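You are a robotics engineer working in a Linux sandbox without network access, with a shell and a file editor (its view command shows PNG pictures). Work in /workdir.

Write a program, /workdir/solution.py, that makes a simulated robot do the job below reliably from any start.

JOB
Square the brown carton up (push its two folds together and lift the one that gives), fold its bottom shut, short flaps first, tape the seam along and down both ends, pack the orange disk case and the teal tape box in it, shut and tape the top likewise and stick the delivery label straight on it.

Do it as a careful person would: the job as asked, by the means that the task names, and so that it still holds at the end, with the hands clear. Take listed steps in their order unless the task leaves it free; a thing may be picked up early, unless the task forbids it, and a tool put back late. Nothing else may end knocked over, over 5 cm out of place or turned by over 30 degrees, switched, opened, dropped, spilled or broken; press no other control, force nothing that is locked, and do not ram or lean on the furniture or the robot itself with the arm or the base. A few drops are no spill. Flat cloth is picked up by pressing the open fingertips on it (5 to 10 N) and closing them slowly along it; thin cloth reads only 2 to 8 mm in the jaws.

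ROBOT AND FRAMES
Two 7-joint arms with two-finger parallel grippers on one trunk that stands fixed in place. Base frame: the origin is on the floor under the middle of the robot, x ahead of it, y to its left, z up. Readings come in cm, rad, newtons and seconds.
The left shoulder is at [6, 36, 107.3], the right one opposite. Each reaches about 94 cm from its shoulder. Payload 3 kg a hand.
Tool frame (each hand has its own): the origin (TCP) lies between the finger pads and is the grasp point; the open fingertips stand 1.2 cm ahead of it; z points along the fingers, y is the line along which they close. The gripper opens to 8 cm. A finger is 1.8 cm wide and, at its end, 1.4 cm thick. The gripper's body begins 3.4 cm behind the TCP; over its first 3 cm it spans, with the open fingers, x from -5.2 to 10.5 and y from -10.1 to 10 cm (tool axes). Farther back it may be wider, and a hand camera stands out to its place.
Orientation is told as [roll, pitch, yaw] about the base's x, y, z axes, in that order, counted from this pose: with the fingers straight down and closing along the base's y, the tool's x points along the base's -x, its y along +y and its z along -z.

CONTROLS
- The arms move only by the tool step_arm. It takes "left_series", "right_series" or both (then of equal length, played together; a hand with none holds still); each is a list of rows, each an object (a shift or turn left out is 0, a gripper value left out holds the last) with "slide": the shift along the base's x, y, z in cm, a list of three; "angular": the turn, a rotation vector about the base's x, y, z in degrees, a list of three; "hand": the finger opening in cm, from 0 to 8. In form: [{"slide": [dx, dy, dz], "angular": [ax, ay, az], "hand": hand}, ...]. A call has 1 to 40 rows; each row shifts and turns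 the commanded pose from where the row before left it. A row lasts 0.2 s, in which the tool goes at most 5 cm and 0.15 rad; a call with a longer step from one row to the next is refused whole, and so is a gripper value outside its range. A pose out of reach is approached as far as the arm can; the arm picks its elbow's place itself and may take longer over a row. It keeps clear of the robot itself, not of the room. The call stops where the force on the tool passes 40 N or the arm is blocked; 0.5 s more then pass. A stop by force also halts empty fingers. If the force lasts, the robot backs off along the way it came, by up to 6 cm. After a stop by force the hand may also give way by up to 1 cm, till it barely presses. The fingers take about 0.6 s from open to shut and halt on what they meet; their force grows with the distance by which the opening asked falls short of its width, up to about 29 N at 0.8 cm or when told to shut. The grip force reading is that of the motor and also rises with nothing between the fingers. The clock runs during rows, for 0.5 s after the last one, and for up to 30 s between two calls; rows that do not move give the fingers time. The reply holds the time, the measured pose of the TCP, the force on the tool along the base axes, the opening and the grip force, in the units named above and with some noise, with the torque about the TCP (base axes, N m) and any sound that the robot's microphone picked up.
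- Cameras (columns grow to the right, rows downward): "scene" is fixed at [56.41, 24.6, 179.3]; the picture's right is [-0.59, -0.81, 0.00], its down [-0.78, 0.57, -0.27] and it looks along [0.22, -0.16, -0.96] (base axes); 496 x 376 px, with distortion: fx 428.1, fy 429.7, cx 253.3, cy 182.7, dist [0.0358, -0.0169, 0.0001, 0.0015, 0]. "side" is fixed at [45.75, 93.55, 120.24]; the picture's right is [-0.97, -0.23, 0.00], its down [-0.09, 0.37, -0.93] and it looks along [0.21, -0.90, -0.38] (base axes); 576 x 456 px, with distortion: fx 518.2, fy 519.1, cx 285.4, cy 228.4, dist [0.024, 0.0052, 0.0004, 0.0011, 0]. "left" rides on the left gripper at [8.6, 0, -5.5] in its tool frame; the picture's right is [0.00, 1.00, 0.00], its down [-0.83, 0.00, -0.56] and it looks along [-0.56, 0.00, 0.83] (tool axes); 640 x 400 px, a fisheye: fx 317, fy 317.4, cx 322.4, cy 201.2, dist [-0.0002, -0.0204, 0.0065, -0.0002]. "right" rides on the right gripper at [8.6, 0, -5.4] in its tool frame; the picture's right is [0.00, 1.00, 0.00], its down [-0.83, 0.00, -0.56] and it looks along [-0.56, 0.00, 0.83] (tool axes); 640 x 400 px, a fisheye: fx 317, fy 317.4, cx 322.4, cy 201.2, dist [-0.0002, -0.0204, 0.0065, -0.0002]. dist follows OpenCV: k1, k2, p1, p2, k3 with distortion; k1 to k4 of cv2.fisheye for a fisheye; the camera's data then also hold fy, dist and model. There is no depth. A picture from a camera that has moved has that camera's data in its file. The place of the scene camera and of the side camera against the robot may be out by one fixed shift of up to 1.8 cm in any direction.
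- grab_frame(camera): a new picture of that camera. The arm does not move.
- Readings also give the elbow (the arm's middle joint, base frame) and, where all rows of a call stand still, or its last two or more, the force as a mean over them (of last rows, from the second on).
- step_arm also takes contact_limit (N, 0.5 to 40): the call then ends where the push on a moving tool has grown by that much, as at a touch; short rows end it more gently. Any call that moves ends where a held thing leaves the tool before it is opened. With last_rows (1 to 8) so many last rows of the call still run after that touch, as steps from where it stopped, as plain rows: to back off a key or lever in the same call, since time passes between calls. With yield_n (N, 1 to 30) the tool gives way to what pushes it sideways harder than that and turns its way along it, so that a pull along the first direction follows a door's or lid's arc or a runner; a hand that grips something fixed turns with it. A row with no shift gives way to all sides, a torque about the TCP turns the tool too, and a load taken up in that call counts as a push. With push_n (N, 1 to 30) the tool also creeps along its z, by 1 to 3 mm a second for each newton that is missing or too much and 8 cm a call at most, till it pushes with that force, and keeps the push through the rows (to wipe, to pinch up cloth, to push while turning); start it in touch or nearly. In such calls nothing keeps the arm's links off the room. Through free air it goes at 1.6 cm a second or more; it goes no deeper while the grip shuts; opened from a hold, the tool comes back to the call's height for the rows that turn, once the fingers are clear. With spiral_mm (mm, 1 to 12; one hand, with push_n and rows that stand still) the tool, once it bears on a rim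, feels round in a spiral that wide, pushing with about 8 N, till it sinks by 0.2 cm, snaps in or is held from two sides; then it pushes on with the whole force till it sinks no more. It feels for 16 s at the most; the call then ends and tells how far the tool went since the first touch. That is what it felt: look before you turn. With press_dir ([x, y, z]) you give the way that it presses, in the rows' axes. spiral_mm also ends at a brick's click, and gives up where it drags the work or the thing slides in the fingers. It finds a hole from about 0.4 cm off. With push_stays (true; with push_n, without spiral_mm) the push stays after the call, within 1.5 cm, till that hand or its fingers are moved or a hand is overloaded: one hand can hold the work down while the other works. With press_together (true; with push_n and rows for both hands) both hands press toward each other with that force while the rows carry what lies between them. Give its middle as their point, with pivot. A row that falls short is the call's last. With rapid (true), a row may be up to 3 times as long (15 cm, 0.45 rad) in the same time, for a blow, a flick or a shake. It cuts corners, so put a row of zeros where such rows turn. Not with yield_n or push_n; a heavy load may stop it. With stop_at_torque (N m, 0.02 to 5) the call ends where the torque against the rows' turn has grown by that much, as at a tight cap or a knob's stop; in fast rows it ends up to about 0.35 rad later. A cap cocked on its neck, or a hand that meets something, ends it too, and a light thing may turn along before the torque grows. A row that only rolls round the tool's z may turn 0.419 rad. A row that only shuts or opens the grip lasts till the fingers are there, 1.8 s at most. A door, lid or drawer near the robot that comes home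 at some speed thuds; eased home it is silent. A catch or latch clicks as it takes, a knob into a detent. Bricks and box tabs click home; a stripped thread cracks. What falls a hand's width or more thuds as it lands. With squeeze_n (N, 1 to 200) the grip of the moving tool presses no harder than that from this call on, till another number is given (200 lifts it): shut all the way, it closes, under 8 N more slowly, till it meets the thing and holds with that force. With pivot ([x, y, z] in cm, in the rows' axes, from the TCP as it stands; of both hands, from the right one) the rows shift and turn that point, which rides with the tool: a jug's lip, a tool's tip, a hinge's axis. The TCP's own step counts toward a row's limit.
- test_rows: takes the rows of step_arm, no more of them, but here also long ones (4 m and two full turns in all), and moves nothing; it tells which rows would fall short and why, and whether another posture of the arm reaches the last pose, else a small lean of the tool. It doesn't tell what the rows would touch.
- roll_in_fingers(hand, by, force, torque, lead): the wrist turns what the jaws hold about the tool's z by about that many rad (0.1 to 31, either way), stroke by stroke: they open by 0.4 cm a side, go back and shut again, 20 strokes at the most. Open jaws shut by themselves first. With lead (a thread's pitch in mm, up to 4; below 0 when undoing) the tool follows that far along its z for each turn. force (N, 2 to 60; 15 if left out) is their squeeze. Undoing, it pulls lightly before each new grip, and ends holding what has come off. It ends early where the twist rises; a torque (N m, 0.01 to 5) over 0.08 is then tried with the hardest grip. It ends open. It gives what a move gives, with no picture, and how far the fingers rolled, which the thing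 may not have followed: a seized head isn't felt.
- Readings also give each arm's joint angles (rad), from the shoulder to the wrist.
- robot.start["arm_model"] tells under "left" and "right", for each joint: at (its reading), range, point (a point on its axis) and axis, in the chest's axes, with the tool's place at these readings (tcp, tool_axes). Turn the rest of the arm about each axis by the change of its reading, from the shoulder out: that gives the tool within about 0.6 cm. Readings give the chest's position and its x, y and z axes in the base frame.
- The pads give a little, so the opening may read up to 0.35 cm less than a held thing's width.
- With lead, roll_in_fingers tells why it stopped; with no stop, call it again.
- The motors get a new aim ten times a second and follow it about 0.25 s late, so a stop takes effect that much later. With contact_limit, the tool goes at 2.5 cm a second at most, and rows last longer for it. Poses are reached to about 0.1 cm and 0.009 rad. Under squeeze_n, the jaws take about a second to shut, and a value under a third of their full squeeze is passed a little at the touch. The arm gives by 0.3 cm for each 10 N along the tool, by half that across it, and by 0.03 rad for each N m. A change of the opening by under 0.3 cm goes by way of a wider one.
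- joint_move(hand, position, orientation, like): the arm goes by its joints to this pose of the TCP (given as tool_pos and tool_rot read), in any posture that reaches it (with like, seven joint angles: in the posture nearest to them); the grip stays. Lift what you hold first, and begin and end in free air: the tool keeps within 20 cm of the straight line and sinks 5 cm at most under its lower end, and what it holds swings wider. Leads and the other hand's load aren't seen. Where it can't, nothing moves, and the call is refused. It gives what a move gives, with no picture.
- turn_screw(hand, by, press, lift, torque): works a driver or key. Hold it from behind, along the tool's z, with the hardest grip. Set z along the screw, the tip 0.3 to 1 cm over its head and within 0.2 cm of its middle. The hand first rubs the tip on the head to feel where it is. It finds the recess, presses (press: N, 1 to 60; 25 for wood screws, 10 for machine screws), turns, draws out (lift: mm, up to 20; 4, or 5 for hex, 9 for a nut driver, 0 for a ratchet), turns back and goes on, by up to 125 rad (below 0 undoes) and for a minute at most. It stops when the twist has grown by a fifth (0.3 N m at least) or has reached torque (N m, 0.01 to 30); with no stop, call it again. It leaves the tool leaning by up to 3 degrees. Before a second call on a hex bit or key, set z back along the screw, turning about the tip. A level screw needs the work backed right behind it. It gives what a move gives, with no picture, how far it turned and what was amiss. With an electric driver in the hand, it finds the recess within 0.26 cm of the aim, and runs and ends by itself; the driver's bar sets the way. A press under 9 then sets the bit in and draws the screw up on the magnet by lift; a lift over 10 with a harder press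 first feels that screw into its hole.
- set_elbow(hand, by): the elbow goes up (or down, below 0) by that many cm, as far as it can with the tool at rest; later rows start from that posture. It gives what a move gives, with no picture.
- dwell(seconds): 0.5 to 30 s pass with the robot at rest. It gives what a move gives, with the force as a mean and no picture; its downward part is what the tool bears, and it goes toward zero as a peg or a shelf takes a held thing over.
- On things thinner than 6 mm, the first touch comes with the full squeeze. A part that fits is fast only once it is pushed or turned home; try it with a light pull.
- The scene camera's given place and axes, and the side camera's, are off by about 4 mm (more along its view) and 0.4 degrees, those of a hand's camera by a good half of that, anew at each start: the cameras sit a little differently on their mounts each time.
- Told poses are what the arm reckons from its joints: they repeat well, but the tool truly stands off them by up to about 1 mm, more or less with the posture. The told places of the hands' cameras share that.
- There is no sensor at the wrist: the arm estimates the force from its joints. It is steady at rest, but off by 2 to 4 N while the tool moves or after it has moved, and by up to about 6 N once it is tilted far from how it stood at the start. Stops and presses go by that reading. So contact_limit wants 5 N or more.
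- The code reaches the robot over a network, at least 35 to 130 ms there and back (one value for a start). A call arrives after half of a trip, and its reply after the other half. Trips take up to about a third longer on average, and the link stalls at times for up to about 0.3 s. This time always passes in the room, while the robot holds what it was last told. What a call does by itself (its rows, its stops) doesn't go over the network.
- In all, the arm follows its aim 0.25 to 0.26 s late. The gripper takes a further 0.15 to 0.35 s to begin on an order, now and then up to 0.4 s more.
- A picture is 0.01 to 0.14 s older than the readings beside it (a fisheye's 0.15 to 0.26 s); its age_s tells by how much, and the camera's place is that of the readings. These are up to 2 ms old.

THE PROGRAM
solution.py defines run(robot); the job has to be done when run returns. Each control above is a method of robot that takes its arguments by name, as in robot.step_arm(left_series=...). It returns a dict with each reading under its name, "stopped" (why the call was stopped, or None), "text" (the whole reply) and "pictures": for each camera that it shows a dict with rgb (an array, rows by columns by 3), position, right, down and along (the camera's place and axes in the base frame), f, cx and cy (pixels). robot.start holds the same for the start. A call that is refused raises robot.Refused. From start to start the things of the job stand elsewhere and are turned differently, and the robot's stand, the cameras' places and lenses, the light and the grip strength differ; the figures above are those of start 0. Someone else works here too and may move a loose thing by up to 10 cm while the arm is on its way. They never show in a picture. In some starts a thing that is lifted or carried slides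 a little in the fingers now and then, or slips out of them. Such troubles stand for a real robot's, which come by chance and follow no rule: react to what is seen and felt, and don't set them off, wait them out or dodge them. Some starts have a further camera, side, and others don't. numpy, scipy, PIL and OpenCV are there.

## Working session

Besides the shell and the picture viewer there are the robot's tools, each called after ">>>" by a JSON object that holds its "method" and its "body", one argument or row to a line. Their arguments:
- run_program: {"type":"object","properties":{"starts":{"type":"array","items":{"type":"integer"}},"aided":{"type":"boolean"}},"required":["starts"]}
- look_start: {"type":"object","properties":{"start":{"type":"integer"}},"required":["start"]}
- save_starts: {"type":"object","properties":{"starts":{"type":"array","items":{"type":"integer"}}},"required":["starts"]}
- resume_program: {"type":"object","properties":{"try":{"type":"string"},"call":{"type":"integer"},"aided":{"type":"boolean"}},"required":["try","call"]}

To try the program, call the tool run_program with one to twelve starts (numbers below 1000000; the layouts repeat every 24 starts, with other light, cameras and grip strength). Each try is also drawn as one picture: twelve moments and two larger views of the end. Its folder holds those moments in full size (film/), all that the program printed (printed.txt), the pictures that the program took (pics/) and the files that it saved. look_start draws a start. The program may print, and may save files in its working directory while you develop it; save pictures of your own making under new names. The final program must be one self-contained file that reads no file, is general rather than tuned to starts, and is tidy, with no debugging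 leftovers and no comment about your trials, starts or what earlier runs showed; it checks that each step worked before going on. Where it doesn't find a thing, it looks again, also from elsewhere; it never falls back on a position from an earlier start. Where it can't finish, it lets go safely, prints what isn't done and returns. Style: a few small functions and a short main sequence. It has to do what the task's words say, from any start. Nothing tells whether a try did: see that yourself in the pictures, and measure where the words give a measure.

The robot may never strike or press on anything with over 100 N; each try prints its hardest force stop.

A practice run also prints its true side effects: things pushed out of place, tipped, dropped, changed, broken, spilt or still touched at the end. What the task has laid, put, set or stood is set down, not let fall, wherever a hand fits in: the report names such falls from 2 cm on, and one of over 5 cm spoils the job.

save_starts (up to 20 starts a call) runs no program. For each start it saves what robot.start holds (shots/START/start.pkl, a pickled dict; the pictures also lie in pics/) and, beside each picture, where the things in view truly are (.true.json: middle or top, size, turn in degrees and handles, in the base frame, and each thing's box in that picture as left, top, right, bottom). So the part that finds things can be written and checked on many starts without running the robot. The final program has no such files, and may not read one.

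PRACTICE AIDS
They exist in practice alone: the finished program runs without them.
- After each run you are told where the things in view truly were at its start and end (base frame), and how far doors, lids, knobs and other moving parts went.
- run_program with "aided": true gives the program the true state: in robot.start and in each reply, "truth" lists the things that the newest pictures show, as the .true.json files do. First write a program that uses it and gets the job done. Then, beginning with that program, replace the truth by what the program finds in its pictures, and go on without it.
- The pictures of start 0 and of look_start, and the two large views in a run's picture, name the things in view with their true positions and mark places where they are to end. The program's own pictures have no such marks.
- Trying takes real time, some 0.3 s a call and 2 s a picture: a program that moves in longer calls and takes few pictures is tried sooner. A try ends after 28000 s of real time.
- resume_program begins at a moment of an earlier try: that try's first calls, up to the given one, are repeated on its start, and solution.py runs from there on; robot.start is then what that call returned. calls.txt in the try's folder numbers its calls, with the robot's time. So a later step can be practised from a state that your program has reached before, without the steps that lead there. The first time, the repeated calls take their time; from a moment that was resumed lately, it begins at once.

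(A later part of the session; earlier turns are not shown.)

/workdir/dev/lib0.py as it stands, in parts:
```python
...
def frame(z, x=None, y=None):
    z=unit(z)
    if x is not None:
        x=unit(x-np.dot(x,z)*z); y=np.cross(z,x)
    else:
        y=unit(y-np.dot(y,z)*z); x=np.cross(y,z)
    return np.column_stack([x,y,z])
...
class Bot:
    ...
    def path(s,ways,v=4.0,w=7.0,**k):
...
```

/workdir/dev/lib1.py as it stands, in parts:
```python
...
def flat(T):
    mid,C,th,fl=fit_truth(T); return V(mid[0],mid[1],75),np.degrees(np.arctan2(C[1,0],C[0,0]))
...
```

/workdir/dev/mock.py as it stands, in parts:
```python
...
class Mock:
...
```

```bash
cd /workdir; for r in 008_start14 009_start14 010_start14 011_start1 012_start14; do echo == $r; cut -c1-170 runs/$r/printed.txt | head -24; done; sed -n 26,44p dev/e7.py
```

```text
== 008_start14
30 t 29.3 | l p[73.01 11.91 76.44] F[-0.5 4.6 0.2] o5.0 | r p[66.66 -24.02 83.84] F[-2.6 -5.9 1.0] o5.0
 carton [71.1, 0.4, 75.4] -100.0 0 lw=28.5 rw=28.5 lbf=0.0 Kw=151.5 ltf=0.0 rbf=-0.0 rtf=-0.0 Kbf=0.0 fbf=0.0 Ktf=0.0 ftf=0.0
50 t 31.7 | l p[73.04 11.94 76.49] F[-0.7 3.3 -1.2] o5.0 | r p[67.37 -20.61 87.91] F[-0.9 -4.8 1.0] o5.0
 carton [71.0, 0.3, 75.3] -100.0 1 lw=50.9 rw=50.9 lbf=0.0 ltf=0.0 Kw=129.1 rbf=-0.0 rtf=-0.0 Kbf=0.0 Ktf=0.0 fbf=0.1 ftf=0.2
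70 t 34.1 | l p[73.01 11.89 76.49] F[-0.8 3.2 -1.4] o5.0 | r p[68.14 -15.93 90.73] F[-1.0 -3.2 1.6] o5.0
 carton [71.0, 0.1, 75.4] -100.0 1 lw=72.1 rw=72.1 lbf=0.0 ltf=0.0 Kw=107.9 rbf=-0.0 rtf=-0.0 Kbf=0.0 Ktf=0.0 fbf=0.1 ftf=0.2
90 t 36.7 | l p[73.42 14.02 76.7] F[-5.2 4.2 3.1] o5.0 | r p[69.04 -10.8 91.69] F[0.9 -2.8 1.8] o5.0
 carton [71.0, -0.1, 75.2] -100.0 0 lw=91.8 rw=91.8 lbf=0.0 ltf=0.0 Kw=88.2 rbf=-0.0 rtf=-0.0 Kbf=0.0 Ktf=0.0 fbf=0.1 ftf=0.2
120 t 39.9 | l p[74.17 18.51 76.55] F[-1.1 0.5 0.3] o5.0 | r p[70.36 -3.22 89.83] F[-0.4 -1.2 3.4] o5.0
 carton [71.1, 0.5, 75.8] -100.0 3 lw=123.4 rw=123.4 lbf=0.0 Kw=56.6 ltf=0.0 rbf=-0.0 rtf=-0.0 Kbf=0.0 Ktf=0.0 fbf=0.0 ftf=0.3
100 t 42.1 | l p[74.2 18.6 76.6] F[-0.5 -0.4 1.8] o5.0 | r p[69.45 -8.16 91.54] F[-0.9 2.2 1.4] o5.0
 carton [71.1, 0.5, 75.2] -100.0 0 rw=99.5 lw=99.5 Kw=80.5 rbf=-0.0 lbf=0.0 rtf=-0.0 ltf=0.0 Kbf=0.0 Ktf=0.0 fbf=0.0
80 t 44.9 | l p[74.19 18.54 76.59] F[-0.8 -0.3 1.3] o5.0 | r p[68.46 -13.52 91.3] F[1.6 0.9 0.8] o5.0
 carton [71.1, 0.5, 75.2] -100.0 0 rw=78.9 lw=78.9 Kw=101.1 rbf=-0.0 rtf=-0.0 lbf=0.0 ltf=0.0 Kbf=0.0 Ktf=0.0 fbf=0.1
60 t 46.9 | l p[74.2 18.55 76.6] F[-1.1 -0.3 1.2] o5.0 | r p[67.6 -18.42 89.42] F[-1.1 0.1 0.5] o5.0
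 carton [71.1, 0.5, 75.2] -100.0 0 rw=60.7 Kw=119.3 rbf=-0.0 rtf=-0.0 lw=60.7 Kbf=0.0 Ktf=0.0 lbf=0.0 ltf=0.0 fbf=0.1
off t 50.1 | l p[75.04 23.3 96.61] F[0.1 0.5 -1.1] o5.0 | r p[66.19 -26.57 97.83] F[0.4 -0.1 -1.5] o5.0
 carton [71.1, 0.5, 75.2] -100.0 0 rw=60.7 lw=60.7 Kw=119.3 rbf=-0.0 rtf=-0.0 lbf=0.0 ltf=0.0 Kbf=0.0 Ktf=0.0
 carton [71.1, 0.5, 75.2] -100.0 0 rw=60.7 lw=60.7 Kw=119.3 rbf=-0.0 rtf=-0.0 lbf=0.0 ltf=0.0 Kbf=0.0 Ktf=0.0
== 009_start14
s0 mid 71.85 4.53 83.64 | u -0.17 -0.98 0.07 | w 0.98 -0.17 -0.00 | th 111.3 
s1 mid 71.85 4.53 83.64 | u -0.17 -0.98 0.07 | w 0.98 -0.17 -0.00 | th 111.3 
45 t 53.6 | l p[74.79 21.28 98.34] F[-0.4 -1.1 1.0] o5.0 | r p[62.49 7.3 88.26] F[-0.1 0.3 -2.5] o0.0
s2_045 mid 69.63 13.01 83.36 | u -0.29 -0.93 -0.23 | w 0.92 -0.34 0.20 | th 41.2 fb=2 ft=2
s3_045 mid 69.81 10.54 82.37 | u -0.19 -0.75 -0.63 | w 0.97 -0.25 0.00 | th 42.0 fb=1 ft=1 rb=1
90 t 59.4 | l p[74.79 21.28 98.34] F[-1.7 -0.8 -0.2] o5.0 | r p[65.62 6.76 85.78] F[-0.9 -0.9 -0.6] o0.0
s2_090 mid 69.66 10.43 80.98 | u -0.19 -0.84 -0.51 | w 0.97 -0.24 0.04 | th 30.7 ft=2 rb=2 lb=1
s3_090 mid 69.69 10.25 81.10 | u -0.18 -0.82 -0.54 | w 0.98 -0.21 0.00 | th 33.1 ft=1 rb=1 lb=1
110 t 67.6 | l p[74.79 21.3 98.35] F[-1.4 -1.1 0.0] o5.0 | r p[67.46 6.3 85.54] F[0.2 -0.4 -1.5] o0.0
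s2_110 mid 71.32 11.22 80.15 | u -0.07 -0.95 -0.29 | w 1.00 -0.07 0.00 | th 30.3 ft=1 rb=1 lb=1
s3_110 mid 71.34 11.31 80.43 | u -0.07 -0.96 -0.29 | w 1.00 -0.07 -0.00 | th 32.7 ft=1 rb=1 lb=1
s4 mid 71.34 11.31 80.43 | u -0.07 -0.96 -0.29 | w 1.00 -0.07 -0.00 | th 32.7 ft=1 rb=1 lb=1
== 010_start14
grip t 7.5 | l p[57.47 17.95 77.88] F[-1.5 -0.4 0.1] o5.49 | r p[55.01 -30.02 104.97] F[0.2 0.5 -2.5] o8.01
grip t 17.9 | l p[70.2 26.68 76.89] F[-0.2 -1.1 -0.1] o5.49 | r p[55.01 -30.03 104.98] F[0.0 1.6 -1.0] o8.01
flat [ 68.99149001 -10.66240671  75.        ] -100.21858910064695
touch t 28.0 | l p[71.97 41.97 90.91] F[-1.0 -1.5 0.2] o8.01 | r p[68.98 -10.67 77.54] F[-1.1 1.1 1.2] o8.01
dragged t 31.0 | l p[71.95 41.97 90.92] F[-1.7 -1.2 0.5] o8.01 | r p[66.14 2.49 77.51] F[1.2 -2.3 5.5] o8.01
dragged mid 66.46 1.80 75.62 | u -0.02 -1.00 -0.00 | w 1.00 -0.02 -0.00 | th 2.0 
flat [66.45500025  1.80000032 75.        ] -91.4056934841361
pressed t 38.7 | l p[66.42 20.79 76.38] F[-2.1 12.3 4.6] o5.11 | r p[66.44 -17.32 76.58] F[1.1 -12.7 0.4] o5.0
16 t 41.8 | l p[66.34 20.33 82.04] F[-2.2 12.4 2.0] o5.08 | r p[66.48 -17.38 76.43] F[-1.5 -11.4 6.9] o5.0
q16 mid 66.49 1.44 78.46 | u -0.01 -0.99 -0.16 | w 1.00 -0.01 -0.00 | th 2.0 
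  stopped: stopped in row 17 (left hand): the force on the tool passed its limit at 40 N (the readings are from after the stop); the commanded pose is now the me
99 t 46.3 | l p[67.4 -0.91 97.41] F[-1.8 0.6 4.8] o5.25 | r p[66.29 -20.35 76.52] F[-0.1 -2.3 2.5] o5.0
q99 mid 67.29 -8.97 85.85 | u 0.01 0.07 -1.00 | w 0.99 -0.12 0.00 | th 94.0 Kb=2 lb=2
qfree mid 67.47 1.25 79.65 | u -0.03 -1.00 0.00 | w 1.00 -0.03 0.00 | th 34.6 rb=1 Kb=1 lb=2
  short right [-0.18  1.33  0.22] 0.05 
hug t 56.1 | l p[68.1 11.27 88.23] F[-2.9 18.6 10.2] o6.05 | r p[68.08 -8.96 88.05] F[0.9 -24.5 -0.8] o5.98
hug mid 67.69 5.15 78.75 | u -0.03 -1.00 0.00 | w 1.00 -0.03 0.00 | th 26.6 Kb=1 lb=1
  short right [ 0.17 -1.33 -0.2 ] 0.05 
turned t 60.2 | l p[68.48 0.91 87.72] F[-1.7 -0.9 0.1] o6.05 | r p[68.25 -15.56 88.17] F[-0.6 -0.2 -2.1] o5.98
down t 61.9 | l p[68.42 0.93 86.82] F[-0.7 -1.6 0.7] o6.05 | r p[68.39 -16.87 87.05] F[-0.2 -0.8 -0.4] o5.98
down mid 65.54 5.91 77.99 | u 0.01 -1.00 -0.00 | w 1.00 0.01 -0.00 | th 20.4 ft=1 Kb=1 lb=1 lt=-1
stood mid 65.55 5.91 77.99 | u 0.01 -1.00 -0.00 | w 1.00 0.01 -0.00 | th 20.4 ft=1 Kb=1 lb=1 lt=-1
== 011_start1
press 0 t 22.9 | l p[71.25 11.34 86.69] F[-1.0 -1.4 4.3] o8.0 | r p[83.66 -6.33 96.15] F[1.0 2.0 15.6] o2.19
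  short right [-0.11 -0.07 -1.2 ] 0.02 
rolled t 28.6 | l p[71.26 11.35 86.68] F[-2.6 -1.4 5.6] o8.0 | r p[73.61 -6.13 96.18] F[2.8 3.4 21.7] o2.2
  short right [0.22 0.04 1.28] 0.02 
up t 30.3 | l p[71.3 11.34 86.64] F[-2.7 -0.4 4.8] o8.0 | r p[71.28 -6.24 98.9] F[-1.4 3.6 -4.1] o2.19
  short right [ 5.93  0.08 -3.49] 0.14 
  short right [ 5.96  0.14 -4.91] 0.13 
press -25 t 33.6 | l p[71.3 11.31 86.64] F[-2.1 -1.4 5.1] o8.0 | r p[85.24 -6.34 96.63] F[-1.2 3.5 -3.9] o2.19
rolled t 38.4 | l p[71.29 11.31 86.66] F[-0.4 -1.6 4.3] o8.0 | r p[81.3 -6.24 92.18] F[-0.7 3.9 5.8] o2.27
up t 40.2 | l p[71.3 11.31 86.64] F[0.4 -1.8 4.1] o8.0 | r p[79.25 -6.24 96.97] F[0.3 3.7 -3.1] o2.19
press 50 t 45.1 | l p[71.28 11.31 86.66] F[0.0 -1.1 4.4] o8.0 | r p[67.79 -6.15 91.54] F[-2.2 2.3 5.8] o2.19
rolled t 50.9 | l p[71.28 11.3 86.65] F[-1.9 -0.3 5.0] o8.0 | r p[57.81 -6.19 91.49] F[0.4 3.8 3.7] o2.2
up t 52.7 | l p[71.3 11.3 86.64] F[-2.1 -1.2 4.3] o8.0 | r p[55.72 -6.18 96.09] F[-0.6 4.6 -4.3] o2.19
  short right [ 9.54  0.18 -3.51] 0.36 
  short right [ 9.51  0.09 -4.82] 0.34 
press -38 t 56.9 | l p[71.29 11.3 86.66] F[0.5 -0.8 5.2] o8.0 | r p[84.95 -6.29 93.82] F[-1.5 3.1 2.4] o2.24
  short right [ 0.05  0.26 -1.49] 0.09 
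rolled t 60.9 | l p[71.29 11.31 86.66] F[-0.5 -1.0 5.9] o8.0 | r p[84.41 -6.46 90.49] F[0.1 3.6 4.9] o2.3
up t 62.7 | l p[71.3 11.3 86.64] F[-1.9 -2.0 4.4] o8.0 | r p[82.44 -6.2 93.78] F[-1.3 4.0 -4.6] o2.19
== 012_start14
flat [ 68.99149001 -10.66240671  75.        ] -100.21858910064695
dragged mid 67.16 -1.80 75.62 | u -0.26 -0.96 -0.00 | w 0.96 -0.26 0.00 | th 2.0 
flat [67.15999983 -1.80499962 75.        ] -105.24868712253742
  short left [-0.12 -1.55  0.03] 0.02 
  short right [-0.53  1.6   0.09] 0.05 
pressed t 41.4 | l p[67.28 18.21 76.4] F[-7.6 30.8 7.5] o5.08 | r p[67.69 -21.93 76.78] F[5.1 -26.1 1.2] o5.11
  stopped: stopped in row 3 (left hand): the force on the tool passed its limit at 44 N (the readings are from after the stop); the commanded pose is now the mea
16 t 42.6 | l p[67.26 18.28 76.4] F[-2.1 2.1 2.9] o5.39 | r p[67.68 -22.09 76.94] F[0.1 -0.9 -0.3] o5.0
q16 mid 67.35 -1.94 75.63 | u -0.24 -0.97 -0.00 | w 0.97 -0.24 0.00 | th 2.0 
111 t 47.6 | l p[67.19 22.08 76.57] F[-1.8 3.3 -0.2] o5.11 | r p[67.2 -0.24 90.6] F[1.7 -4.7 0.3] o5.0
q111 mid 64.12 7.90 82.97 | u -0.14 -0.99 -0.06 | w 0.99 -0.15 0.08 | th 125.7 fb=1 ft=1 Kt=1 lb=1
qback mid 63.37 4.51 82.09 | u -0.08 -1.00 -0.00 | w 1.00 -0.08 -0.00 | th 63.4 fb=1 ft=1 Kt=1 lb=1
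qfree mid 63.37 4.51 82.09 | u -0.08 -1.00 -0.00 | w 1.00 -0.08 -0.00 | th 63.4 fb=1 ft=1 Kt=1 lb=1
  short left [-0.05 -1.26 -0.15] 0.03 
hug t 62.2 | l p[63.72 17.65 84.69] F[-5.5 21.9 10.4] o5.95 | r p[64.03 -8.33 84.88] F[3.1 -16.8 6.0] o6.12
hug mid 63.57 5.33 82.64 | u -0.04 -1.00 0.00 | w 1.00 -0.04 -0.00 | th 75.5 fb=1 ft=1 Kt=1 lb=1
turned t 66.4 | l p[67.98 3.67 87.7] F[-0.9 17.7 -0.8] o5.98 | r p[67.82 -20.93 88.12] F[0.8 -17.5 1.5] o5.98
down t 67.6 | l p[67.98 3.56 87.26] F[-1.1 17.0 9.2] o6.05 | r p[67.86 -21.06 87.26] F[-0.4 -22.7 5.7] o6.02
down mid 65.68 -8.86 87.72 | u -0.03 -1.00 0.03 | w 0.00 -0.03 -1.00 | th 94.4 fb=1 ft=1 Kt=1 lb=1
  short left [0.03 1.22 0.27] 0.03 
stood mid 65.62 -8.52 87.40 | u 0.04 -1.00 -0.00 | w 0.00 0.00 -1.00 | th 81.7 fb=1 lb=1
def both(b,poses,**k): return b.path({h:[p[h] for p in poses] for h,_ in HANDS},**k)
def square(b,c):
    A=c+Y*18
    def pose(th,gap,dz=0,g=None,back=None):
        t=np.radians(th); cot=1/np.tan(np.radians(max(back or th,1))); off=max(0,2.2-6.5*cot,0.7-10.7*cot)
        return {'left':tipped(A+Y*(off+gap)+Z*(np.interp(th,[16,50],[0.42,0.75])+dz),side_hand(1,np.interp(th,[16,50],[11,20])))+(g,),
                'right':tipped(A-Y*(21+15*np.cos(t)+gap)+Z*(0.42+15*np.sin(t)+dz),side_hand(-1,np.interp(th,[45,100],[15,0])))+(g,)}
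    both(b,[pose(2,2,12,5),pose(2,2,1)])
    both(b,[pose(2,1.5),pose(2,-0.65)],v=0.4); b.show('pressed')
    both(b,[pose(*s) for s in [(4,-0.65),(6,-0.65),(10,-0.65),(16,-0.6)]],v=0.4); b.show('16')
    state(b,'q16')
    both(b,[pose(t,-0.15) for t in range(21,112,5)],v=2); b.show('111')
    state(b,'q111')
    both(b,[pose(t,g,back=111) for t,g in ((108,0.2),(104,0.4),(99,0.6),(94,0.8),(88,1.0),(84,2.5))],v=0.6)
    state(b,'qback')
    both(b,[pose(84,4,0,back=111),pose(84,6,8,back=111)])
    return state(b,'qfree')
def hug(c,half,roll,gap,g=None):
    return {h:tipped(c+Y*sg*(half+gap),rot(Y,roll)@rot(X,-sg*70)@frame(-Z,x=-sg*Y),V(0.9,0,1.2))+(g,) for h,sg in HANDS}
```

```bash
mkdir -p /workdir/src; cd /workdir/src; cat > a_base.py <<'E'
"""Make up, tape, pack and label a carton with two arms.

Lengths are in cm and angles in degrees. A side is +1 (left) or -1 (right).
"""
from dataclasses import dataclass

import cv2
import numpy as np
from scipy.spatial.transform import Rotation

LEFT, RIGHT = 1, -1
NAMES = {LEFT: "left", RIGHT: "right"}
X, Y, Z = np.eye(3)
TABLE = 75.0
DOWN = np.diag([-1.0, 1.0, -1.0])

# Points of the shut fingertips in the tool frame: the middle and the two edges.
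TIP, TIP_CAMERA_SIDE, TIP_FAR_SIDE = np.array([[0, 0, 1.2], [0.9, 0, 1.2], [-0.9, 0, 1.2]])


class Failed(Exception):
    """A step did not do what it should."""


# ---------------------------------------------------------------- geometry

def vec(*values):
    return np.array(values, float)


def sin(angle):
    return np.sin(np.radians(angle))


def cos(angle):
    return np.cos(np.radians(angle))


def rot(axis, angle):
    return Rotation.from_rotvec(axis * np.radians(angle)).as_matrix()


def wrap(angle, period):
    return (angle + period / 2) % period - period / 2


def hand(twist=0, left=0, ahead=0):
    """Fingers down, twisted about the vertical, then swung to point to the left and ahead."""
    return rot(Y, -ahead) @ rot(X, left) @ rot(Z, twist) @ DOWN


@dataclass
class Place:
    """A spot on the table with a turn about the vertical."""
    x: float
    y: float
    yaw: float = 0.0

    def point(self, offset):
        return vec(self.x, self.y, TABLE) + rot(Z, self.yaw) @ offset

    def pose(self, offset, axes, opening=None, tip=np.zeros(3)):
        """The waypoint that puts the tool's point `tip` at `offset`, all told in this place's frame."""
        return self.point(offset - axes @ tip), rot(Z, self.yaw) @ axes, opening

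    def near(self, other, shift, turn):
        return np.hypot(self.x - other.x, self.y - other.y) < shift and abs(self.yaw - other.yaw) < turn

    def toward(self, other, share):
        return Place(*((1 - share) * a + share * b for a, b in zip(vars(self).values(), vars(other).values())))


def swing_twist(side, axes):
    """An orientation as three angles (rad) that can be blended without winding the wrist past its stop."""
    normal = np.cross(-Z, axes[:, 2])
    swing = normal * np.arctan2(np.linalg.norm(normal), -axes[2, 2]) / max(np.linalg.norm(normal), 1e-12)
    rest = Rotation.from_rotvec(-swing).as_matrix() @ axes @ DOWN
    middle = np.radians(-40 * side)
    return vec(*swing[:2], wrap(np.arctan2(rest[1, 0], rest[0, 0]) - middle, 2 * np.pi) + middle)


def blend(side, start, end, count):
    """`count` even steps from one waypoint to the next."""
    a, b = swing_twist(side, start[1]), swing_twist(side, end[1])
    for share in np.arange(1, count + 1) / count:
        angles = a + (b - a) * share
        turn = Rotation.from_rotvec(angles * [1, 1, 0]) * Rotation.from_rotvec(angles * Z)
        yield start[0] + (end[0] - start[0]) * share, turn.as_matrix() @ DOWN, end[2]


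def row(start, end):
    turn = Rotation.from_matrix(end[1] @ start[1].T).as_rotvec(degrees=True)
    grip = {} if end[2] is None else {"hand": float(end[2])}
    return {"slide": (end[0] - start[0]).tolist(), "angular": turn.tolist(), **grip}


# ---------------------------------------------------------------- motion

class Arms:
    """Moves the hands through waypoints: (position, axes, opening or None)."""

    def __init__(self, robot):
        self.robot, self.readings, self.heard = robot, robot.start, ""
        self.aim = {side: self.measured(side) for side in NAMES}

    def read(self, side, name):
        return np.array(self.readings[f"{NAMES[side]}_{name}"], float)

    def measured(self, side):
        axes = Rotation.from_euler("xyz", self.read(side, "tool_rot")).as_matrix() @ DOWN
        return self.read(side, "tool_pos"), axes, None

    def call(self, name, **arguments):
        reply = getattr(self.robot, name)(**arguments)
        self.readings = {**self.readings, **reply}
        self.heard += f" {reply.get('heard') or ''}"
        return reply

    def shifted(self, side, shift, opening=None):
        return self.aim[side][0] + shift, self.aim[side][1], opening

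    def follow(self, ways, step=4.0, turn=7.0, **options):
        """Play {side: waypoints} in rows of at most `step` and `turn`; tell whether a touch ended it."""
        paths = {side: [self.aim[side]] for side in ways}
        for ends in zip(*ways.values()):
            count = 1
            for side, end in zip(ways, ends):
                probe = [paths[side][-1], *blend(side, paths[side][-1], end, 6)]
                for piece in map(row, probe, probe[1:]):
                    size = max(np.linalg.norm(piece["slide"]) / step, np.linalg.norm(piece["angular"]) / turn)
                    count = max(count, int(np.ceil(6 * size - 1e-3)))
            for side, end in zip(ways, ends):
                paths[side] += blend(side, paths[side][-1], end, count)
        for first in range(0, len(paths[side]) - 1, 40):
            parts = {side: path[first:first + 41] for side, path in paths.items()}
            series = {f"{NAMES[side]}_series": list(map(row, part, part[1:])) for side, part in parts.items()}
            stopped = self.call("step_arm", **series, **options)["stopped"]
            astray = any(np.linalg.norm(self.measured(side)[0] - part[-1][0]) > 2 for side, part in parts.items())
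            for side, part in parts.items():
                self.aim[side] = self.measured(side) if stopped or astray or "push_n" in options else part[-1]
            if stopped and "contact_limit" in options:
                return True
            if stopped or astray:
                raise Failed(stopped or "a hand fell short of its pose")
        return False

    def move(self, side, *waypoints, **options):
        return self.follow({side: waypoints}, **options)

    def both(self, pose, *steps, **options):
        """Move both hands through pose(side, *step)."""
        return self.follow({side: [pose(side, *step) for step in steps] for side in NAMES}, **options)

    def grip(self, side, opening, **options):
        self.move(side, self.shifted(side, 0, opening), **options)
        return float(self.read(side, "opening"))
E
cat > c_steps.py <<'E'


# ---------------------------------------------------------------- moving things about

def slide(arms, side, start, goal, height, opening):
    """Press the fingertips on top of a thing and take it along over the table."""
    def pose(place, above):
        return place.pose(Z * above, hand(0, 0, 12), opening, TIP_CAMERA_SIDE)

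    arms.move(side, pose(start, 14), pose(start, height + 1.2))
    if not arms.move(side, pose(start, height - 0.5), step=0.3, contact_limit=6):
        raise Failed("the fingertips met nothing")
    height -= pose(start, height)[0][2] - arms.aim[side][0][2]
    halfway = start.toward(Place(goal.x, goal.y, start.yaw), 0.5)
    arms.move(side, *[pose(start, height)] * 3, pose(halfway, height), pose(goal, height), step=1.5, turn=3, push_n=6)
    arms.move(side, pose(goal, 20))


def carry(arms, box, goal, half, rolls, heights):
    """Hug the carton between both hands, roll it away from the robot and set it down at the goal."""
    def pose(side, place, roll, height, gap, opening=None):
        dip = 15 - 35 * roll / 180
        axes = rot(Y, roll) @ hand(-90 * side, (dip - 90) * side)
        return place.pose(vec(0, side * (half + gap + 0.9 * abs(sin(dip))), height), axes, opening, TIP)

    (first, last), (take, put) = rolls, heights
    top = 18 if last != first else take + 1
    opening = 7 if first % 180 == 0 else 5
    arms.both(pose, (box, first, 30, 10, opening), (box, first, take + 2, 8), (box, first, take, 1.5))
    arms.both(pose, (box, first, take, -0.25), step=0.5)
    way = [(box.toward(goal, share), first + (last - first) * share, top, -0.25) for share in np.linspace(0, 1, 31)]
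    arms.both(pose, *way, (goal, last, put + 1, -0.25), step=2)
    arms.both(pose, (goal, last, put - 0.05, -0.25), (goal, last, put, 1), step=0.4)
    arms.both(pose, (goal, last, put + 1, 7), (goal, last, 30, 10))


def turn_box(arms, box, goal):
    """Pinch the top of a long flap and turn the standing carton."""
    def pose(place, height, opening=None):
        return place.pose(vec(0, -7.675, 22.8 + height), hand(180), opening)

    arms.move(RIGHT, pose(box, 10, 5), pose(box, 0))
    if arms.grip(RIGHT, 0, squeeze_n=200) < 0.1:
        raise Failed("the fingers missed the flap")
    arms.move(RIGHT, pose(box, 1.2), step=0.6)
    arms.move(RIGHT, *[pose(box.toward(goal, share), 1.2) for share in np.linspace(0, 1, 16)])
    arms.move(RIGHT, pose(goal, 0), step=0.6)
    arms.grip(RIGHT, 4)
    arms.move(RIGHT, pose(goal, 10))


# ---------------------------------------------------------------- folding

def square_up(arms, flat):
    """Push the two folds together and lift the right one, a little past square as it springs back."""
    def pose(side, angle, gap, rise=0, opening=None, reached=0):
        if side == LEFT:
            lean = -1 / np.tan(np.radians(max(angle, reached)))
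            y = 18 + gap + max(0, 2.2 + 6.5 * lean, 0.7 + 10.7 * lean)
            z, tilt = np.interp(angle, [16, 50], [0.42, 0.75]), np.interp(angle, [16, 50], [11, 20])
        else:
            y, z, tilt = -3 - 15 * cos(angle) - gap, 0.42 + 15 * sin(angle), np.interp(angle, [45, 100], [15, 0])
        return flat.pose(vec(0, y, z + rise), hand(-90 * side, -tilt * side), opening, TIP_FAR_SIDE)

    over = 111
    arms.both(pose, (2, 2, 20, 5), (2, 2, 1))
    arms.both(pose, (2, 1.5), (2, -0.65), step=0.4)
    arms.both(pose, (4, -0.65), (6, -0.65), (10, -0.65), (16, -0.6), step=0.4)
    arms.both(pose, *[(angle, -0.15) for angle in range(21, over + 1, 5)], step=2)
    arms.both(pose, *[(over - 5 * k, 0.3 * k, 0, None, over) for k in range(1, 7)], step=0.6)
    arms.both(pose, (over - 30, 4, 0, None, over), (over - 30, 6, 18, None, over))


def at_short_flap(box, hinge, side, inward, height, opening=8, aside=0):
    """The left hand serves the near flap, the right one the far flap, each with its outer finger."""
    axes = hand(-90 * side, -12 * side, 0 if side == LEFT else 15)
    finger = TIP + Y * (opening / 2 + 0.7) * np.sign(axes[0, 1] * side)
    return box.pose(vec(side * (inward - 10.675), side * aside, hinge + height), axes, opening, finger)


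def fold_short_flaps(arms, box, hinge):
    """Fold both short flaps in, far past shut, so that they stay down."""
    def pose(side, *step):
        return at_short_flap(box, hinge, side, *step)

    arms.both(pose, (-6.3, 16, 0, 14), (-6.3, 12, 0), (-6.3, 4, 0))
    arms.both(pose, (-2.3, 4), (-0.9, 4), (0.4, 3.9), (1.6, 3.3), (2.3, 2.2), (2.4, 0.5), (2.2, -3), (1.6, -3.6),
              step=0.7)
    arms.call("dwell", seconds=5)
    arms.both(pose, (2.2, -3), (2.4, 3), (2.4, 14), step=2)


def fold_long_flaps(arms, box, hinge, start):
    """Fold both long flaps from the angle `start` down onto the short ones."""
    def pose(side, angle, gap=0):
        tilt = np.interp(angle, [-45, 20], [60, 40])
        off = 0.175 + 0.9 * abs(cos(tilt + angle)) + gap
        y, z = 7.675 - 5.2 * sin(angle) + off * cos(angle), hinge + 5.2 * cos(angle) + off * sin(angle)
        return box.pose(vec(0, side * y, z), hand(-90 * side, -tilt * side), None, TIP)

    def beside(side, height):
        return box.pose(vec(0, side * 17, hinge + height), hand(-90 * side, -55 * side), 7, TIP)

    arms.both(beside, (14,), (4,))
    arms.both(pose, *[(angle,) for angle in range(start, 91, 10)], step=1.2)
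    arms.both(pose, (70, 1), (45, 2), step=2)
    arms.both(beside, (13,))


def hold_shut(arms, box, hinge):
    """Shut the sprung long flaps with the left hand's two fingers, following their arcs, and hold them."""
    def pose(height, opening):
        return box.pose(vec(-8.3, 0, hinge + height), hand(0, 0, 15), opening, TIP_CAMERA_SIDE)

    arms.move(LEFT, pose(14, 8), pose(5.5, 8))
    for angle in (45, 55, 67, 80):
        opening = 2 * (7.675 - 5.8 * sin(angle)) + 0.3 * cos(angle)
        arms.move(LEFT, pose(5.8 * cos(angle) + 0.2, opening), step=0.3)
    arms.move(LEFT, pose(-0.1, None), step=0.3)


def spread_flaps(arms, box):
    """Bend the top flaps outward so that a hand fits in."""
    def long(side, angle, rise=0, inward=0, opening=None):
        offset = vec(0, side * (7.5 + 5.3 * sin(angle) - inward), 9.9 + 5.3 * cos(angle) + rise)
        return box.pose(offset, hand(-90 * side, -20 * side), opening, TIP_CAMERA_SIDE)

    def short(side, *step):
        return at_short_flap(box, 9.5, side, *step)

    arms.both(long, (0, 9, 0, 7), (0, 4, 1.7), (0, 0, 1.7))
    arms.both(long, *[(angle,) for angle in range(0, 101, 10)], step=1.5)
    arms.both(long, (70, 2, 1), (45, 6, 1), (45, 12))
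    arms.both(short, (2.2, 16, 8, 10), (2.2, 11), (2.2, 5.3))
    arms.both(short, (0, 5.3, 3.6), *[(0.9 - 5.3 * sin(a), 5.3 * cos(a), 3.6) for a in range(12, 53, 10)], step=1)
    arms.both(short, (-0.5, 6, 3.6), (0, 11, 3.6), (0, 15, 3.6, 18))


# ---------------------------------------------------------------- taping

ROLLER = vec(19, -3.5, -0.2)  # from the grasp on the gun's handle, in the frame of the lying gun


def take_gun(arms, gun):
    arms.move(RIGHT, gun.pose(Z * 22, hand(), 6), gun.pose(Z * 3.1, hand()))
    if abs(arms.grip(RIGHT, 0, squeeze_n=200) - 2.2) > 0.4:
        raise Failed("the fingers missed the gun's handle")
    arms.move(RIGHT, gun.pose(Z * 8, hand()), gun.pose(Z * 33, hand()), step=3)


def put_gun(arms, gun):
    arms.move(RIGHT, gun.pose(Z * 33, hand()), gun.pose(Z * 4.7, hand()), step=3, turn=6)
    arms.move(RIGHT, gun.pose(Z * 2.9, hand()), step=0.4)
    arms.grip(RIGHT, 6)
    arms.move(RIGHT, gun.pose(Z * 25, hand()))


def run_tape(arms, box, top):
    """Roll the gun up the far end, along the seam and down the near end, and cut there."""
    def roll(*way, **options):
        arms.move(RIGHT, *[roller(*step) for step in way], **options)

    def roller(x, z, lean, y=0):
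        gun = rot(Y, 90 - lean) @ rot(X, 90)
        return box.pose(vec(x, y, top + z) - gun @ ROLLER, gun @ hand())

    def on_flap(y, height):
        return box.pose(vec(0, y, top + height), hand(-90, -45), 8, TIP_CAMERA_SIDE)

    wall = 12.1
    roll((wall + 3, 8, 0, -10), (wall + 2, -2, 0), (wall + 1, -4.4, 0), step=3, turn=6)
    roll((wall - 0.9, -4.4, 0), step=0.3)
    roll((wall - 0.9, -0.8, 0), *[(10.85 + cos(a), sin(a), 0) for a in (0, 30, 60, 90)], (4.5, 0.75, 0), step=0.6)
    arms.move(LEFT, arms.shifted(LEFT, Z * 2), arms.shifted(LEFT, Z * 4 + Y * 16, 8), on_flap(12, 5), on_flap(5.5, 2))
    arms.move(LEFT, on_flap(5.5, -0.25), step=0.4)
    roll((0, 0.75, 10), (-7, 0.6, 25), (-10.6, 0.6, 30), (-11.5, 1.2, 35), (-13, 0.5, 50), (-13, -0.6, 55), step=0.8)
    roll((0.5 - wall, -0.6, 55), (0.5 - wall, -4.4, 55), step=0.4)
    roll((0.5 - wall, -4.4, 40), step=0.4, turn=3)
    roll((-wall - 3, -4.4, 40), (-wall - 4, 8, 30), (-wall, 12, 10, -22), step=2.5)
    arms.move(LEFT, on_flap(5.5, 2), on_flap(14, 14), step=2)


# ---------------------------------------------------------------- packing and labelling

def put_in(arms, item, height, box, floor):
    """Set an item down in the middle of the carton, on what is `floor` high there."""
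    axes, grasp = hand(-90, 22), height - 0.1
    arms.move(LEFT, item.pose(Z * 18, axes, 8), item.pose(Z * (grasp + 3), axes))
    arms.move(LEFT, item.pose(Z * grasp, axes), step=1)
    if abs(arms.grip(LEFT, 0, squeeze_n=25) - 5.5) > 0.5:
        raise Failed("the fingers missed the item")
    arms.move(LEFT, item.pose(Z * 21, axes), box.pose(vec(0, 1, 21), axes), box.pose(vec(0, 1, 17), axes))
    arms.move(LEFT, box.pose(vec(0, 1, floor + grasp + 0.1), axes), step=0.5, contact_limit=7)
    arms.grip(LEFT, 7)
    arms.move(LEFT, box.pose(vec(0, 1, 14), axes), step=1.5)
    arms.move(LEFT, box.pose(vec(0, 1, 22), axes))


def peel_label(arms, side, label):
    """Pinch the end that stands out from the feeder and peel the label off."""
    def pose(x, height, opening=None):
        return label.pose(vec(x - 5.7, 0, 7.5 + height), hand(-90 * side, 0, 45), opening, TIP)

    arms.move(side, pose(-5, 18, 4.5), pose(-2, 1.1))
    arms.move(side, pose(2.3, 1.1), step=1)
    arms.grip(side, 0, squeeze_n=200)
    arms.move(side, pose(2.3, 3), pose(1, 9), step=0.5)
    arms.move(side, pose(-4, 16))


def stick_label(arms, side, box):
    """Lay the label along one long flap, slip the finger out from under it and press it down all over."""
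    def lay(x, height, opening=0):
        finger = TIP - Y * side * opening / 2
        return box.pose(vec(x - 5.7, 3.6 * side, 10 + height), hand(-90 * side, 0, 40), opening, finger)

    def press(x, height, opening):
        return box.pose(vec(x, 3.6 * side, 10 + height), hand(), opening, TIP)

    arms.move(side, lay(2, 13), lay(2, 9))
    arms.move(side, lay(2, 1.2), step=0.5)
    arms.move(side, *[lay(2, 1.3, opening / 2) for opening in range(1, 7)], lay(-1.5, 1.4, 3), step=0.3)
    arms.move(side, lay(-3, 9, 3), press(0, 8, 4))
    for opening in (4, 1):
        for x in np.linspace(4.7, -4.7, 6):
            arms.move(side, press(x, 1, opening), press(x, 0.5, opening), step=2)
            arms.move(side, press(x, -0.35, opening), *[press(x, -0.35, opening)] * 2, press(x, 1, opening), step=0.3)
    arms.move(side, press(0, 15, 8))
E
python3 - <<'E'
import numpy as np
exec(open('/workdir/src/a_base.py').read())
for lean in (0,55):
    gx=X*sin(lean)-Z*cos(lean); G=np.column_stack([gx,np.cross(-Y,gx),-Y]); print(np.abs(G-rot(Y,90-lean)@rot(X,90)).max())
print((hand(-90,0,40)@Y).round(2),(hand(90,0,40)@Y).round(2))
E
```

```text
2.220446049250313e-16
2.220446049250313e-16
[0.77 0.   0.64] [-0.77  0.   -0.64]
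```

```bash
cd /workdir/src; cat > b_stub.py <<'E'


# ---------------------------------------------------------------- seeing (stub)
@dataclass
class Thing:
    name: str
    height: float
    views: tuple

PAIR=((LEFT,-54,34),(RIGHT,54,34))
FLAT, TUBE, TALL, SHUT_TALL, OPEN, SHUT = [Thing(n,h,PAIR) for n,h in (('flat',1.1),('tube',15.7),('tall',24.8),('shut tall',17.4),('open',9.8),('shut',10))]
CASE=Thing('orange disk case',3.4,((LEFT,0,22),)); TAPE_BOX=Thing('teal tape box',2.4,((LEFT,0,22),))
GUN=Thing('red tape gun',5.8,((RIGHT,0,26),(RIGHT,90,26),(RIGHT,-90,26))); LABEL=Thing('delivery label',7.5,((LEFT,0,28),))

def view(spot, twist, height):
    return Place(spot.x, spot.y, twist).pose(vec(3 - 0.6 * height, 0, height), hand(0, 0, 8), 8)

def pictures(arms, ways):
    arms.follow({s:[arms.shifted(s, Z*max(0,min(w[0][2]-arms.aim[s][0][2],8))), w] for s,w in ways.items()})
    arms.call('dwell',seconds=0.5)
    return [grab(arms,NAMES[s]) for s in ways]

def look(arms, thing, spot):
    if thing.views is PAIR: return pictures(arms,{s:view(spot,t,h) for s,t,h in thing.views})
    if thing is GUN: spot=Place(*spot.point(vec(4,1,0))[:2])
    if thing is LABEL: return pictures(arms,{LEFT:view(spot,-20,30)})
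    return [p for s,t,h in thing.views for p in pictures(arms,{s:view(spot,t,h)})]

def find(arms, thing, guess):
    return true_place(arms,thing,guess,look(arms,thing,guess))

def survey(arms):
    pics=pictures(arms,{s:view(Place(66,27*s-4),0,38) for s in NAMES})
    return true_survey(arms,pics)
E
cat > d_main.py <<'E'


# ---------------------------------------------------------------- the job

def clear_items(arms, items, x, y):
    """Slide the items out of the way, the one that lies farther along first."""
    for thing, shift in zip(sorted(items, key=lambda t: items[t].x / 2 - items[t].y), (13, 0)):
        start = find(arms, thing, items[thing])
        items[thing] = Place(x, y + shift)
        slide(arms, LEFT, Place(start.x, start.y), items[thing], thing.height, 2)


def straighten(arms, flat, goal):
    for _ in range(5):
        flat = find(arms, FLAT, flat)
        if flat.near(goal, 1.5, 3):
            return flat
        aim = Place(goal.x, goal.y, flat.yaw - np.clip(flat.yaw, -60, 60))
        slide(arms, RIGHT, flat, aim, FLAT.height, 8)
        flat = aim
    raise Failed("the flat carton would not lie straight")


def stand_up(arms, flat, work):
    square_up(arms, flat)
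    tube = find(arms, TUBE, Place(flat.x, flat.y + 7.3, flat.yaw))
    carry(arms, tube, Place(work.x + 3.3, work.y), 10.85, (90, 180), (11.2, 12.4))
    turn_box(arms, find(arms, TALL, Place(work.x, work.y, -90)), work)
    return find(arms, TALL, work)


def shut_and_tape(arms, box, gun, shape, start):
    top = shape.height
    fold_short_flaps(arms, box, top - 0.55)
    box = find(arms, shape, box)
    fold_long_flaps(arms, box, top - 0.2, start)
    box = find(arms, shape, box)
    gun = find(arms, GUN, gun)
    take_gun(arms, gun)
    hold_shut(arms, box, top - 0.2)
    run_tape(arms, box, top)
    put_gun(arms, gun)
    return find(arms, shape, box)


def pack(arms, box, items):
    spread_flaps(arms, box)
    floor = 0.35
    for thing in (CASE, TAPE_BOX):
        box = find(arms, OPEN, box)
        put_in(arms, find(arms, thing, items[thing]), thing.height, box, floor)
        floor += thing.height
    return find(arms, OPEN, box)


def apply_label(arms, box, label):
    label = find(arms, LABEL, label)
    wrist = label.point(vec(-18, 0, 0))
    side = LEFT if wrist[1] > 0 else RIGHT
    if abs(wrist[1] - box.y) < 11.5:
        goal = Place(box.x, wrist[1] - 20)
        box = find(arms, SHUT, box)
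        carry(arms, box, goal, 7.85, (180, 180), (6, 6))
        box = goal
    box = find(arms, SHUT, box)
    arms.move(-side, view(Place(box.x, box.y - 25 * side), 0, 34))
    peel_label(arms, side, label)
    stick_label(arms, side, box)
    find(arms, SHUT, box)


def job(arms):
    edge, flat, gun, label, items = survey(arms)
    work = Place(edge + 12, max(gun.y + 30, -10))
    goal = Place(work.x, max(gun.y + 35, work.y - 7.3))
    clear_items(arms, items, edge + 7, max(goal.y + 35, work.y + 26))
    flat = straighten(arms, flat, goal)
    box = stand_up(arms, flat, work)
    box = shut_and_tape(arms, box, gun, SHUT_TALL, 0)
    carry(arms, box, work, 7.85, (0, 180), (11.6, 5.95))
    box = pack(arms, find(arms, OPEN, work), items)
    box = shut_and_tape(arms, box, gun, SHUT, -50)
    apply_label(arms, box, label)
E
cat > z_dev.py <<'E'


# ================================================================ DEV
import pickle, sys, traceback
Thing.__hash__=lambda s:hash(s.name)
L_,W_,TH=21.0,15.0,0.35
def tdict(t):
    t=t or []
    if isinstance(t,dict): t=t.get('things',t)
    return {x['name']:x for x in t}
def fit_truth(T):
    th=None
    for k,sg in (('left',0),('right',0),('back',1)):
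        t=T.get(f'brown carton {k} wall')
        if t: th=180-t['now'] if sg else t['now']
    if th is None: th=90
    d=vec(cos(th),0,sin(th)); m=vec(sin(th),0,-cos(th))
    P={'front':(vec(0,0,0),-Z,L_),'right':(vec(L_/2,0,0)+d*W_/2,m,W_),'back':(d*W_,Z,L_),'left':(vec(-L_/2,0,0)+d*W_/2,-m,W_)}; a=[];bb=[];fl={}
    if 'brown carton' in T: a.append(vec(0,0,-TH/2)); bb.append(T['brown carton']['centre'])
    for k,(c,m,wd) in P.items():
        t=T.get(f'brown carton {k} wall')
        if t: a.append(c+m*TH/2); bb.append(t['centre'])
        for e,sg in (('bottom',-1),('top',1)):
            t=T.get(f'brown carton {k} {e} flap')
            if t:
                hp=c+m*TH/2+Y*sg*(4.8 if wd==L_ else 4.4); fl[k,e]=t['now']
                a+= [hp,hp+3.8*(Y*sg*cos(t['now'])-m*sin(t['now']))]; bb+=[t['pivot'],t['centre']]
    a=np.array(a);bb=np.array(bb,float)
    R=Rotation.align_vectors(bb-bb.mean(0),a-a.mean(0))[0].as_matrix()
    return bb.mean(0)-R@a.mean(0)+R@(P['back'][0]/2),R,th,fl
def grab(arms,cam):
    r=arms.call('grab_frame',camera=cam); p=dict(r['pictures'][cam]); p['T']=tdict(r.get('truth')); p['cam']=cam
    if cam in('left','right'): p['tool']=arms.measured(LEFT if cam=='left' else RIGHT)
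    return p
COUNT=[0]
def save(name,pics,extra):
    COUNT[0]+=1
    pickle.dump(([{**p,'rgb':cv2.imencode('.png',p['rgb'])[1]} for p in pics],extra),open(f"look{COUNT[0]:02d}_{name.split()[0] if 'tall' not in name else name.replace(' ','')}.pkl",'wb'))
def from_truth(T,thing,guess):
    t=T.get(thing.name)
    if thing.views is PAIR:
        mid,C,th,fl=fit_truth(T); yaw=np.degrees(np.arctan2(C[1,0],C[0,0]))
        if thing in (FLAT,TUBE): yaw=np.degrees(np.arctan2(C[1,1],C[0,1]))
        else: yaw=guess.yaw+wrap(yaw-guess.yaw,180)
        note=f"z {mid[2]-75:.2f} th {th:.1f} "+' '.join(f"{k[0].replace('back','K')[0]}{k[1][0]}={v:.0f}" for k,v in sorted(fl.items(),key=lambda q:q[0][::-1]) if abs(v)>1.5)
        return Place(mid[0],mid[1],yaw),note
    x,y,z=t['centre']; note=f"z {z-75:.1f}"
    if thing is GUN: return Place(*Place(x,y,t['yaw']).point(vec(-4.6,-1.3,0))[:2],t['yaw']),note
    if thing is LABEL: return Place(x,y,t['yaw']+90),note
    return Place(x,y,wrap(t['yaw'],180)),note
def fmt(p): return f'{p.x:.2f} {p.y:.2f} {p.yaw:.1f}'
def true_place(arms,thing,guess,pics,keep=True):
    T={}
    for p in pics: T.update(p['T'])
    for k in range(2):
        try: place,note=from_truth(T,thing,guess); break
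        except Exception as e:
            place,note=guess,'NO TRUTH'
            if not k: T.update(grab(arms,'scene')['T'])
    lab=T.get('delivery label')
    if thing is SHUT and lab: note+=f" label {lab['centre']} {lab['yaw']}"
    if thing is OPEN: note+=' '+' '.join(str(T[t.name]['centre']) for t in (CASE,TAPE_BOX) if t.name in T)
    print(f"{arms.readings['time_s']:.0f}s #{CALLS[0]} {thing.name}: {fmt(place)} (guess {fmt(guess)}) {note}")
    if keep: save(thing.name,pics,dict(T=T,guess=vars(guess),true=vars(place),note=note))
    return place
def true_survey(arms,pics):
    pics.append(grab(arms,'scene')); g=Place(0,0)
    out={t:true_place(arms,t,g,pics,False) for t in (FLAT,GUN,LABEL,CASE,TAPE_BOX)}
    edge=dev_edge(pics); print('edge',edge)
    save('survey',pics,dict(true={t.name:vars(p) for t,p in out.items()}))
    return edge,out[FLAT],out[GUN],out[LABEL],{t:out[t] for t in (CASE,TAPE_BOX)}
def dproject(pic,P):
    d=P-np.array(pic['position']); x,y,z=d@pic['right'],d@pic['down'],d@pic['along']; k=pic['dist']
    r=np.hypot(x,y)+1e-12; t=np.arctan2(r,z); t2=t*t; s=t*(1+t2*(k[0]+t2*(k[1]+t2*(k[2]+t2*k[3]))))/r
    return (pic['cx']+pic['f']*x*s).astype('f'),(pic['cy']+pic['fy']*y*s).astype('f')
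def dev_edge(pics):
    xs=np.arange(44,64,0.2); P=np.stack([*np.meshgrid(xs,np.arange(0,40,1.0),indexing='ij'),np.full((len(xs),40),75)],-1)
    g=np.median(cv2.remap(pics[0]['rgb'],*dproject(pics[0],P),cv2.INTER_LINEAR)[...,0].astype(float),1)
    return round(xs[2:-2][np.argmax(g[4:]-g[:-4])],1)
CALLS=[0]; LOG=open('moves.txt','w')
_call=Arms.call
def call(s,name,**k):
    r=_call(s,name,**k); CALLS[0]+=1
    if name!='grab_frame':
        f=sys._getframe(1)
        while f.f_code.co_name in('follow','move','both','grip','roll'): f=f.f_back
        L=s.readings
        print(f"#{CALLS[0]} {f.f_code.co_name}:{f.f_lineno} t{L['time_s']}",*[f"| {h[0]} p{L[h+'_tool_pos']} F{L[h+'_contact_force']} o{L[h+'_opening']}".replace(', ',' ') for h in ('left','right')],r.get('heard') or '',(r['stopped'] or '')[:110],file=LOG,flush=True)
        if r['stopped'] and 'as much as was asked' not in r['stopped']: print('   STOP',f.f_code.co_name,f.f_lineno,r['stopped'][:150])
    return r
Arms.call=call
def run(robot):
    arms=Arms(robot)
    try: job(arms); print('DONE',arms.heard.split())
    except Failed as e:
        print('FAILED',e,[f'{f.name}:{f.lineno}' for f in traceback.extract_tb(sys.exc_info()[2])][1:],arms.readings['left_joint angles'],arms.readings['right_joint angles'])
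E
cd ..; cat > build.sh <<'E'
cat src/a_base.py src/b_stub.py src/c_steps.py src/d_main.py src/z_dev.py > solution.py
E
sh build.sh
cat > tmp/dry.py <<'E'
import sys,warnings,os; sys.path.insert(0,'/workdir/dev'); warnings.simplefilter('ignore'); os.chdir('/workdir/tmp')
import mock
exec(compile(open('/workdir/solution.py').read(),'solution.py','exec'))
edge,gx,gy,lx,ly,lyaw=map(float,sys.argv[1:7])
m=mock.Mock(quiet=True)
_st=m.step_arm
def st(**k):
    import io,contextlib
    f=sys._getframe(1)
    while f.f_code.co_name in('call','follow','move','both','grip','roll'): f=f.f_back
    o=io.StringIO()
    with contextlib.redirect_stdout(o): r=_st(**k)
    if o.getvalue(): print(f.f_code.co_name,f.f_lineno,o.getvalue().strip())
    if 'contact_limit' in k: r['stopped']='as much as was asked'
    return r
m.step_arm=st
Arms.grip=lambda s,side,o,**k:(s.move(side,s.shifted(side,0,o or (5.5 if k.get('squeeze_n')==25 else 2.2))),5.5 if k.get('squeeze_n')==25 else 2.2)[1]
grab=lambda a,c:{}
true_place=lambda a,t,g,p:g
true_survey=lambda a,p:(edge,Place(edge+16,gy+28,20),Place(gx,gy,3),Place(lx,ly,lyaw),{CASE:Place(edge+8,ly,70),TAPE_BOX:Place(lx-10,ly-4,0)})
run(m); print('time',m.t,'calls',m.n)
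E
(python3 tmp/dry.py 51 70 -39 89.5 17.5 0 > tmp/d1.txt 2>&1 &  python3 tmp/dry.py 56 82 -34 92.5 28.5 9 > tmp/d2.txt 2>&1; wait); cat tmp/d1.txt; echo; cat tmp/d2.txt
```

```text
slide 206 !! 16 rows 5 gap 0.2 | r margin 0.98 j6 err 0.0 low 79.5
pictures 175 !! 17 rows 10 gap 0.2 | l margin 0.86 j4 err 0.0 low 107.7 | r margin 0.75 j4 err 0.0 low 99.0
fold_short_flaps 277 !! 40 rows 21 gap 0.9 | l margin 0.91 j4 err 0.0 low 88.1 | r margin 0.92 j2 err 0.0 low 87.9
fold_short_flaps 280 !! 41 rows 11 gap 0.9 | l margin 1.01 j4 err 0.0 low 88.7 | r margin 0.97 j2 err 0.0 low 88.5
pictures 175 !! 42 rows 8 gap 1.4 | l margin 0.93 j4 err 0.0 low 107.6 | r margin 0.71 j4 err 0.0 low 106.3
run_tape 366 !! 66 rows 10 gap 15.5 | r margin 0.18 j4 err 0.0 low 114.0
run_tape 367 !! 67 rows 14 gap 14.9 | r margin 0.19 j4 err 0.0 low 999.0
spread_flaps 324 !! 85 rows 9 gap 0.8 | l margin 0.84 j4 err 0.0 low 89.6 | r margin 0.98 j2 err 0.0 low 89.4
spread_flaps 325 !! 86 rows 6 gap 0.8 | l margin 0.93 j4 err 0.0 low 88.3 | r margin 0.85 j2 err 0.0 low 87.4
spread_flaps 326 !! 87 rows 8 gap 1.2 | l margin 0.68 j4 err 0.0 low 90.3 | r margin 0.96 j2 err 0.0 low 90.1
fold_short_flaps 276 !! 109 rows 14 gap 1.9 | l margin 0.66 j4 err 0.0 low 92.5 | r margin 0.78 j4 err 0.0 low 88.1
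fold_short_flaps 277 !! 110 rows 21 gap 0.2 | l margin 0.88 j2 err 0.0 low 80.7 | r margin 0.8 j2 err 0.0 low 80.5
fold_short_flaps 280 !! 111 rows 11 gap 0.2 | l margin 0.88 j2 err 0.0 low 81.3 | r margin 0.82 j2 err 0.0 low 81.1
pictures 175 !! 112 rows 9 gap 0.9 | l margin 0.94 j4 err 0.0 low 102.3 | r margin 0.72 j4 err 0.0 low 102.1
peel_label 394 !! 149 rows 14 gap 23.0 | l margin 0.04 j3 err 0.0 low 79.7
peel_label 395 !! 150 rows 5 gap 36.5 | l margin 0.05 j3 err 0.0 low 79.7
<lambda> 17 !! 151 rows 1 gap 36.1 | l margin 0.16 j3 err 0.0 low 79.7
peel_label 397 !! 152 rows 17 gap 32.5 | l margin 0.19 j3 err 0.0 low 80.2
DONE []
time 524.1000000000001 calls 183

slide 206 !! 16 rows 5 gap 0.2 | r margin 0.88 j2 err 0.0 low 79.5
pictures 175 !! 17 rows 10 gap 0.2 | l margin 0.94 j4 err 0.0 low 107.7 | r margin 0.96 j4 err 0.0 low 99.0
fold_short_flaps 276 !! 39 rows 13 gap 6.2 | l margin 0.81 j4 err 0.0 low 95.7 | r margin 0.38 j4 err 0.3 low 95.5
pictures 175 !! 42 rows 8 gap 1.4 | l margin 1.0 j4 err 0.0 low 107.6 | r margin 0.9 j4 err 0.0 low 106.3
pictures 175 !! 49 rows 14 gap 29.6 | r margin 0.39 j4 err 1.6 low 99.4
pictures 175 !! 50 rows 27 gap 21.6 | r margin 0.31 j7 err 2.8 low 99.1
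FAILED a hand fell short of its pose ['job:497', 'shut_and_tape:456', 'find:186', 'look:183', 'pictures:175', 'follow:144'] [-0.22, 0.02, 0.67, 2.03, 0.07, 0.97, -0.53] [0.27, 1.11, -0.15, 0.49, 0.01, 1.57, 1.77]
time 147.80000000000004 calls 50
```

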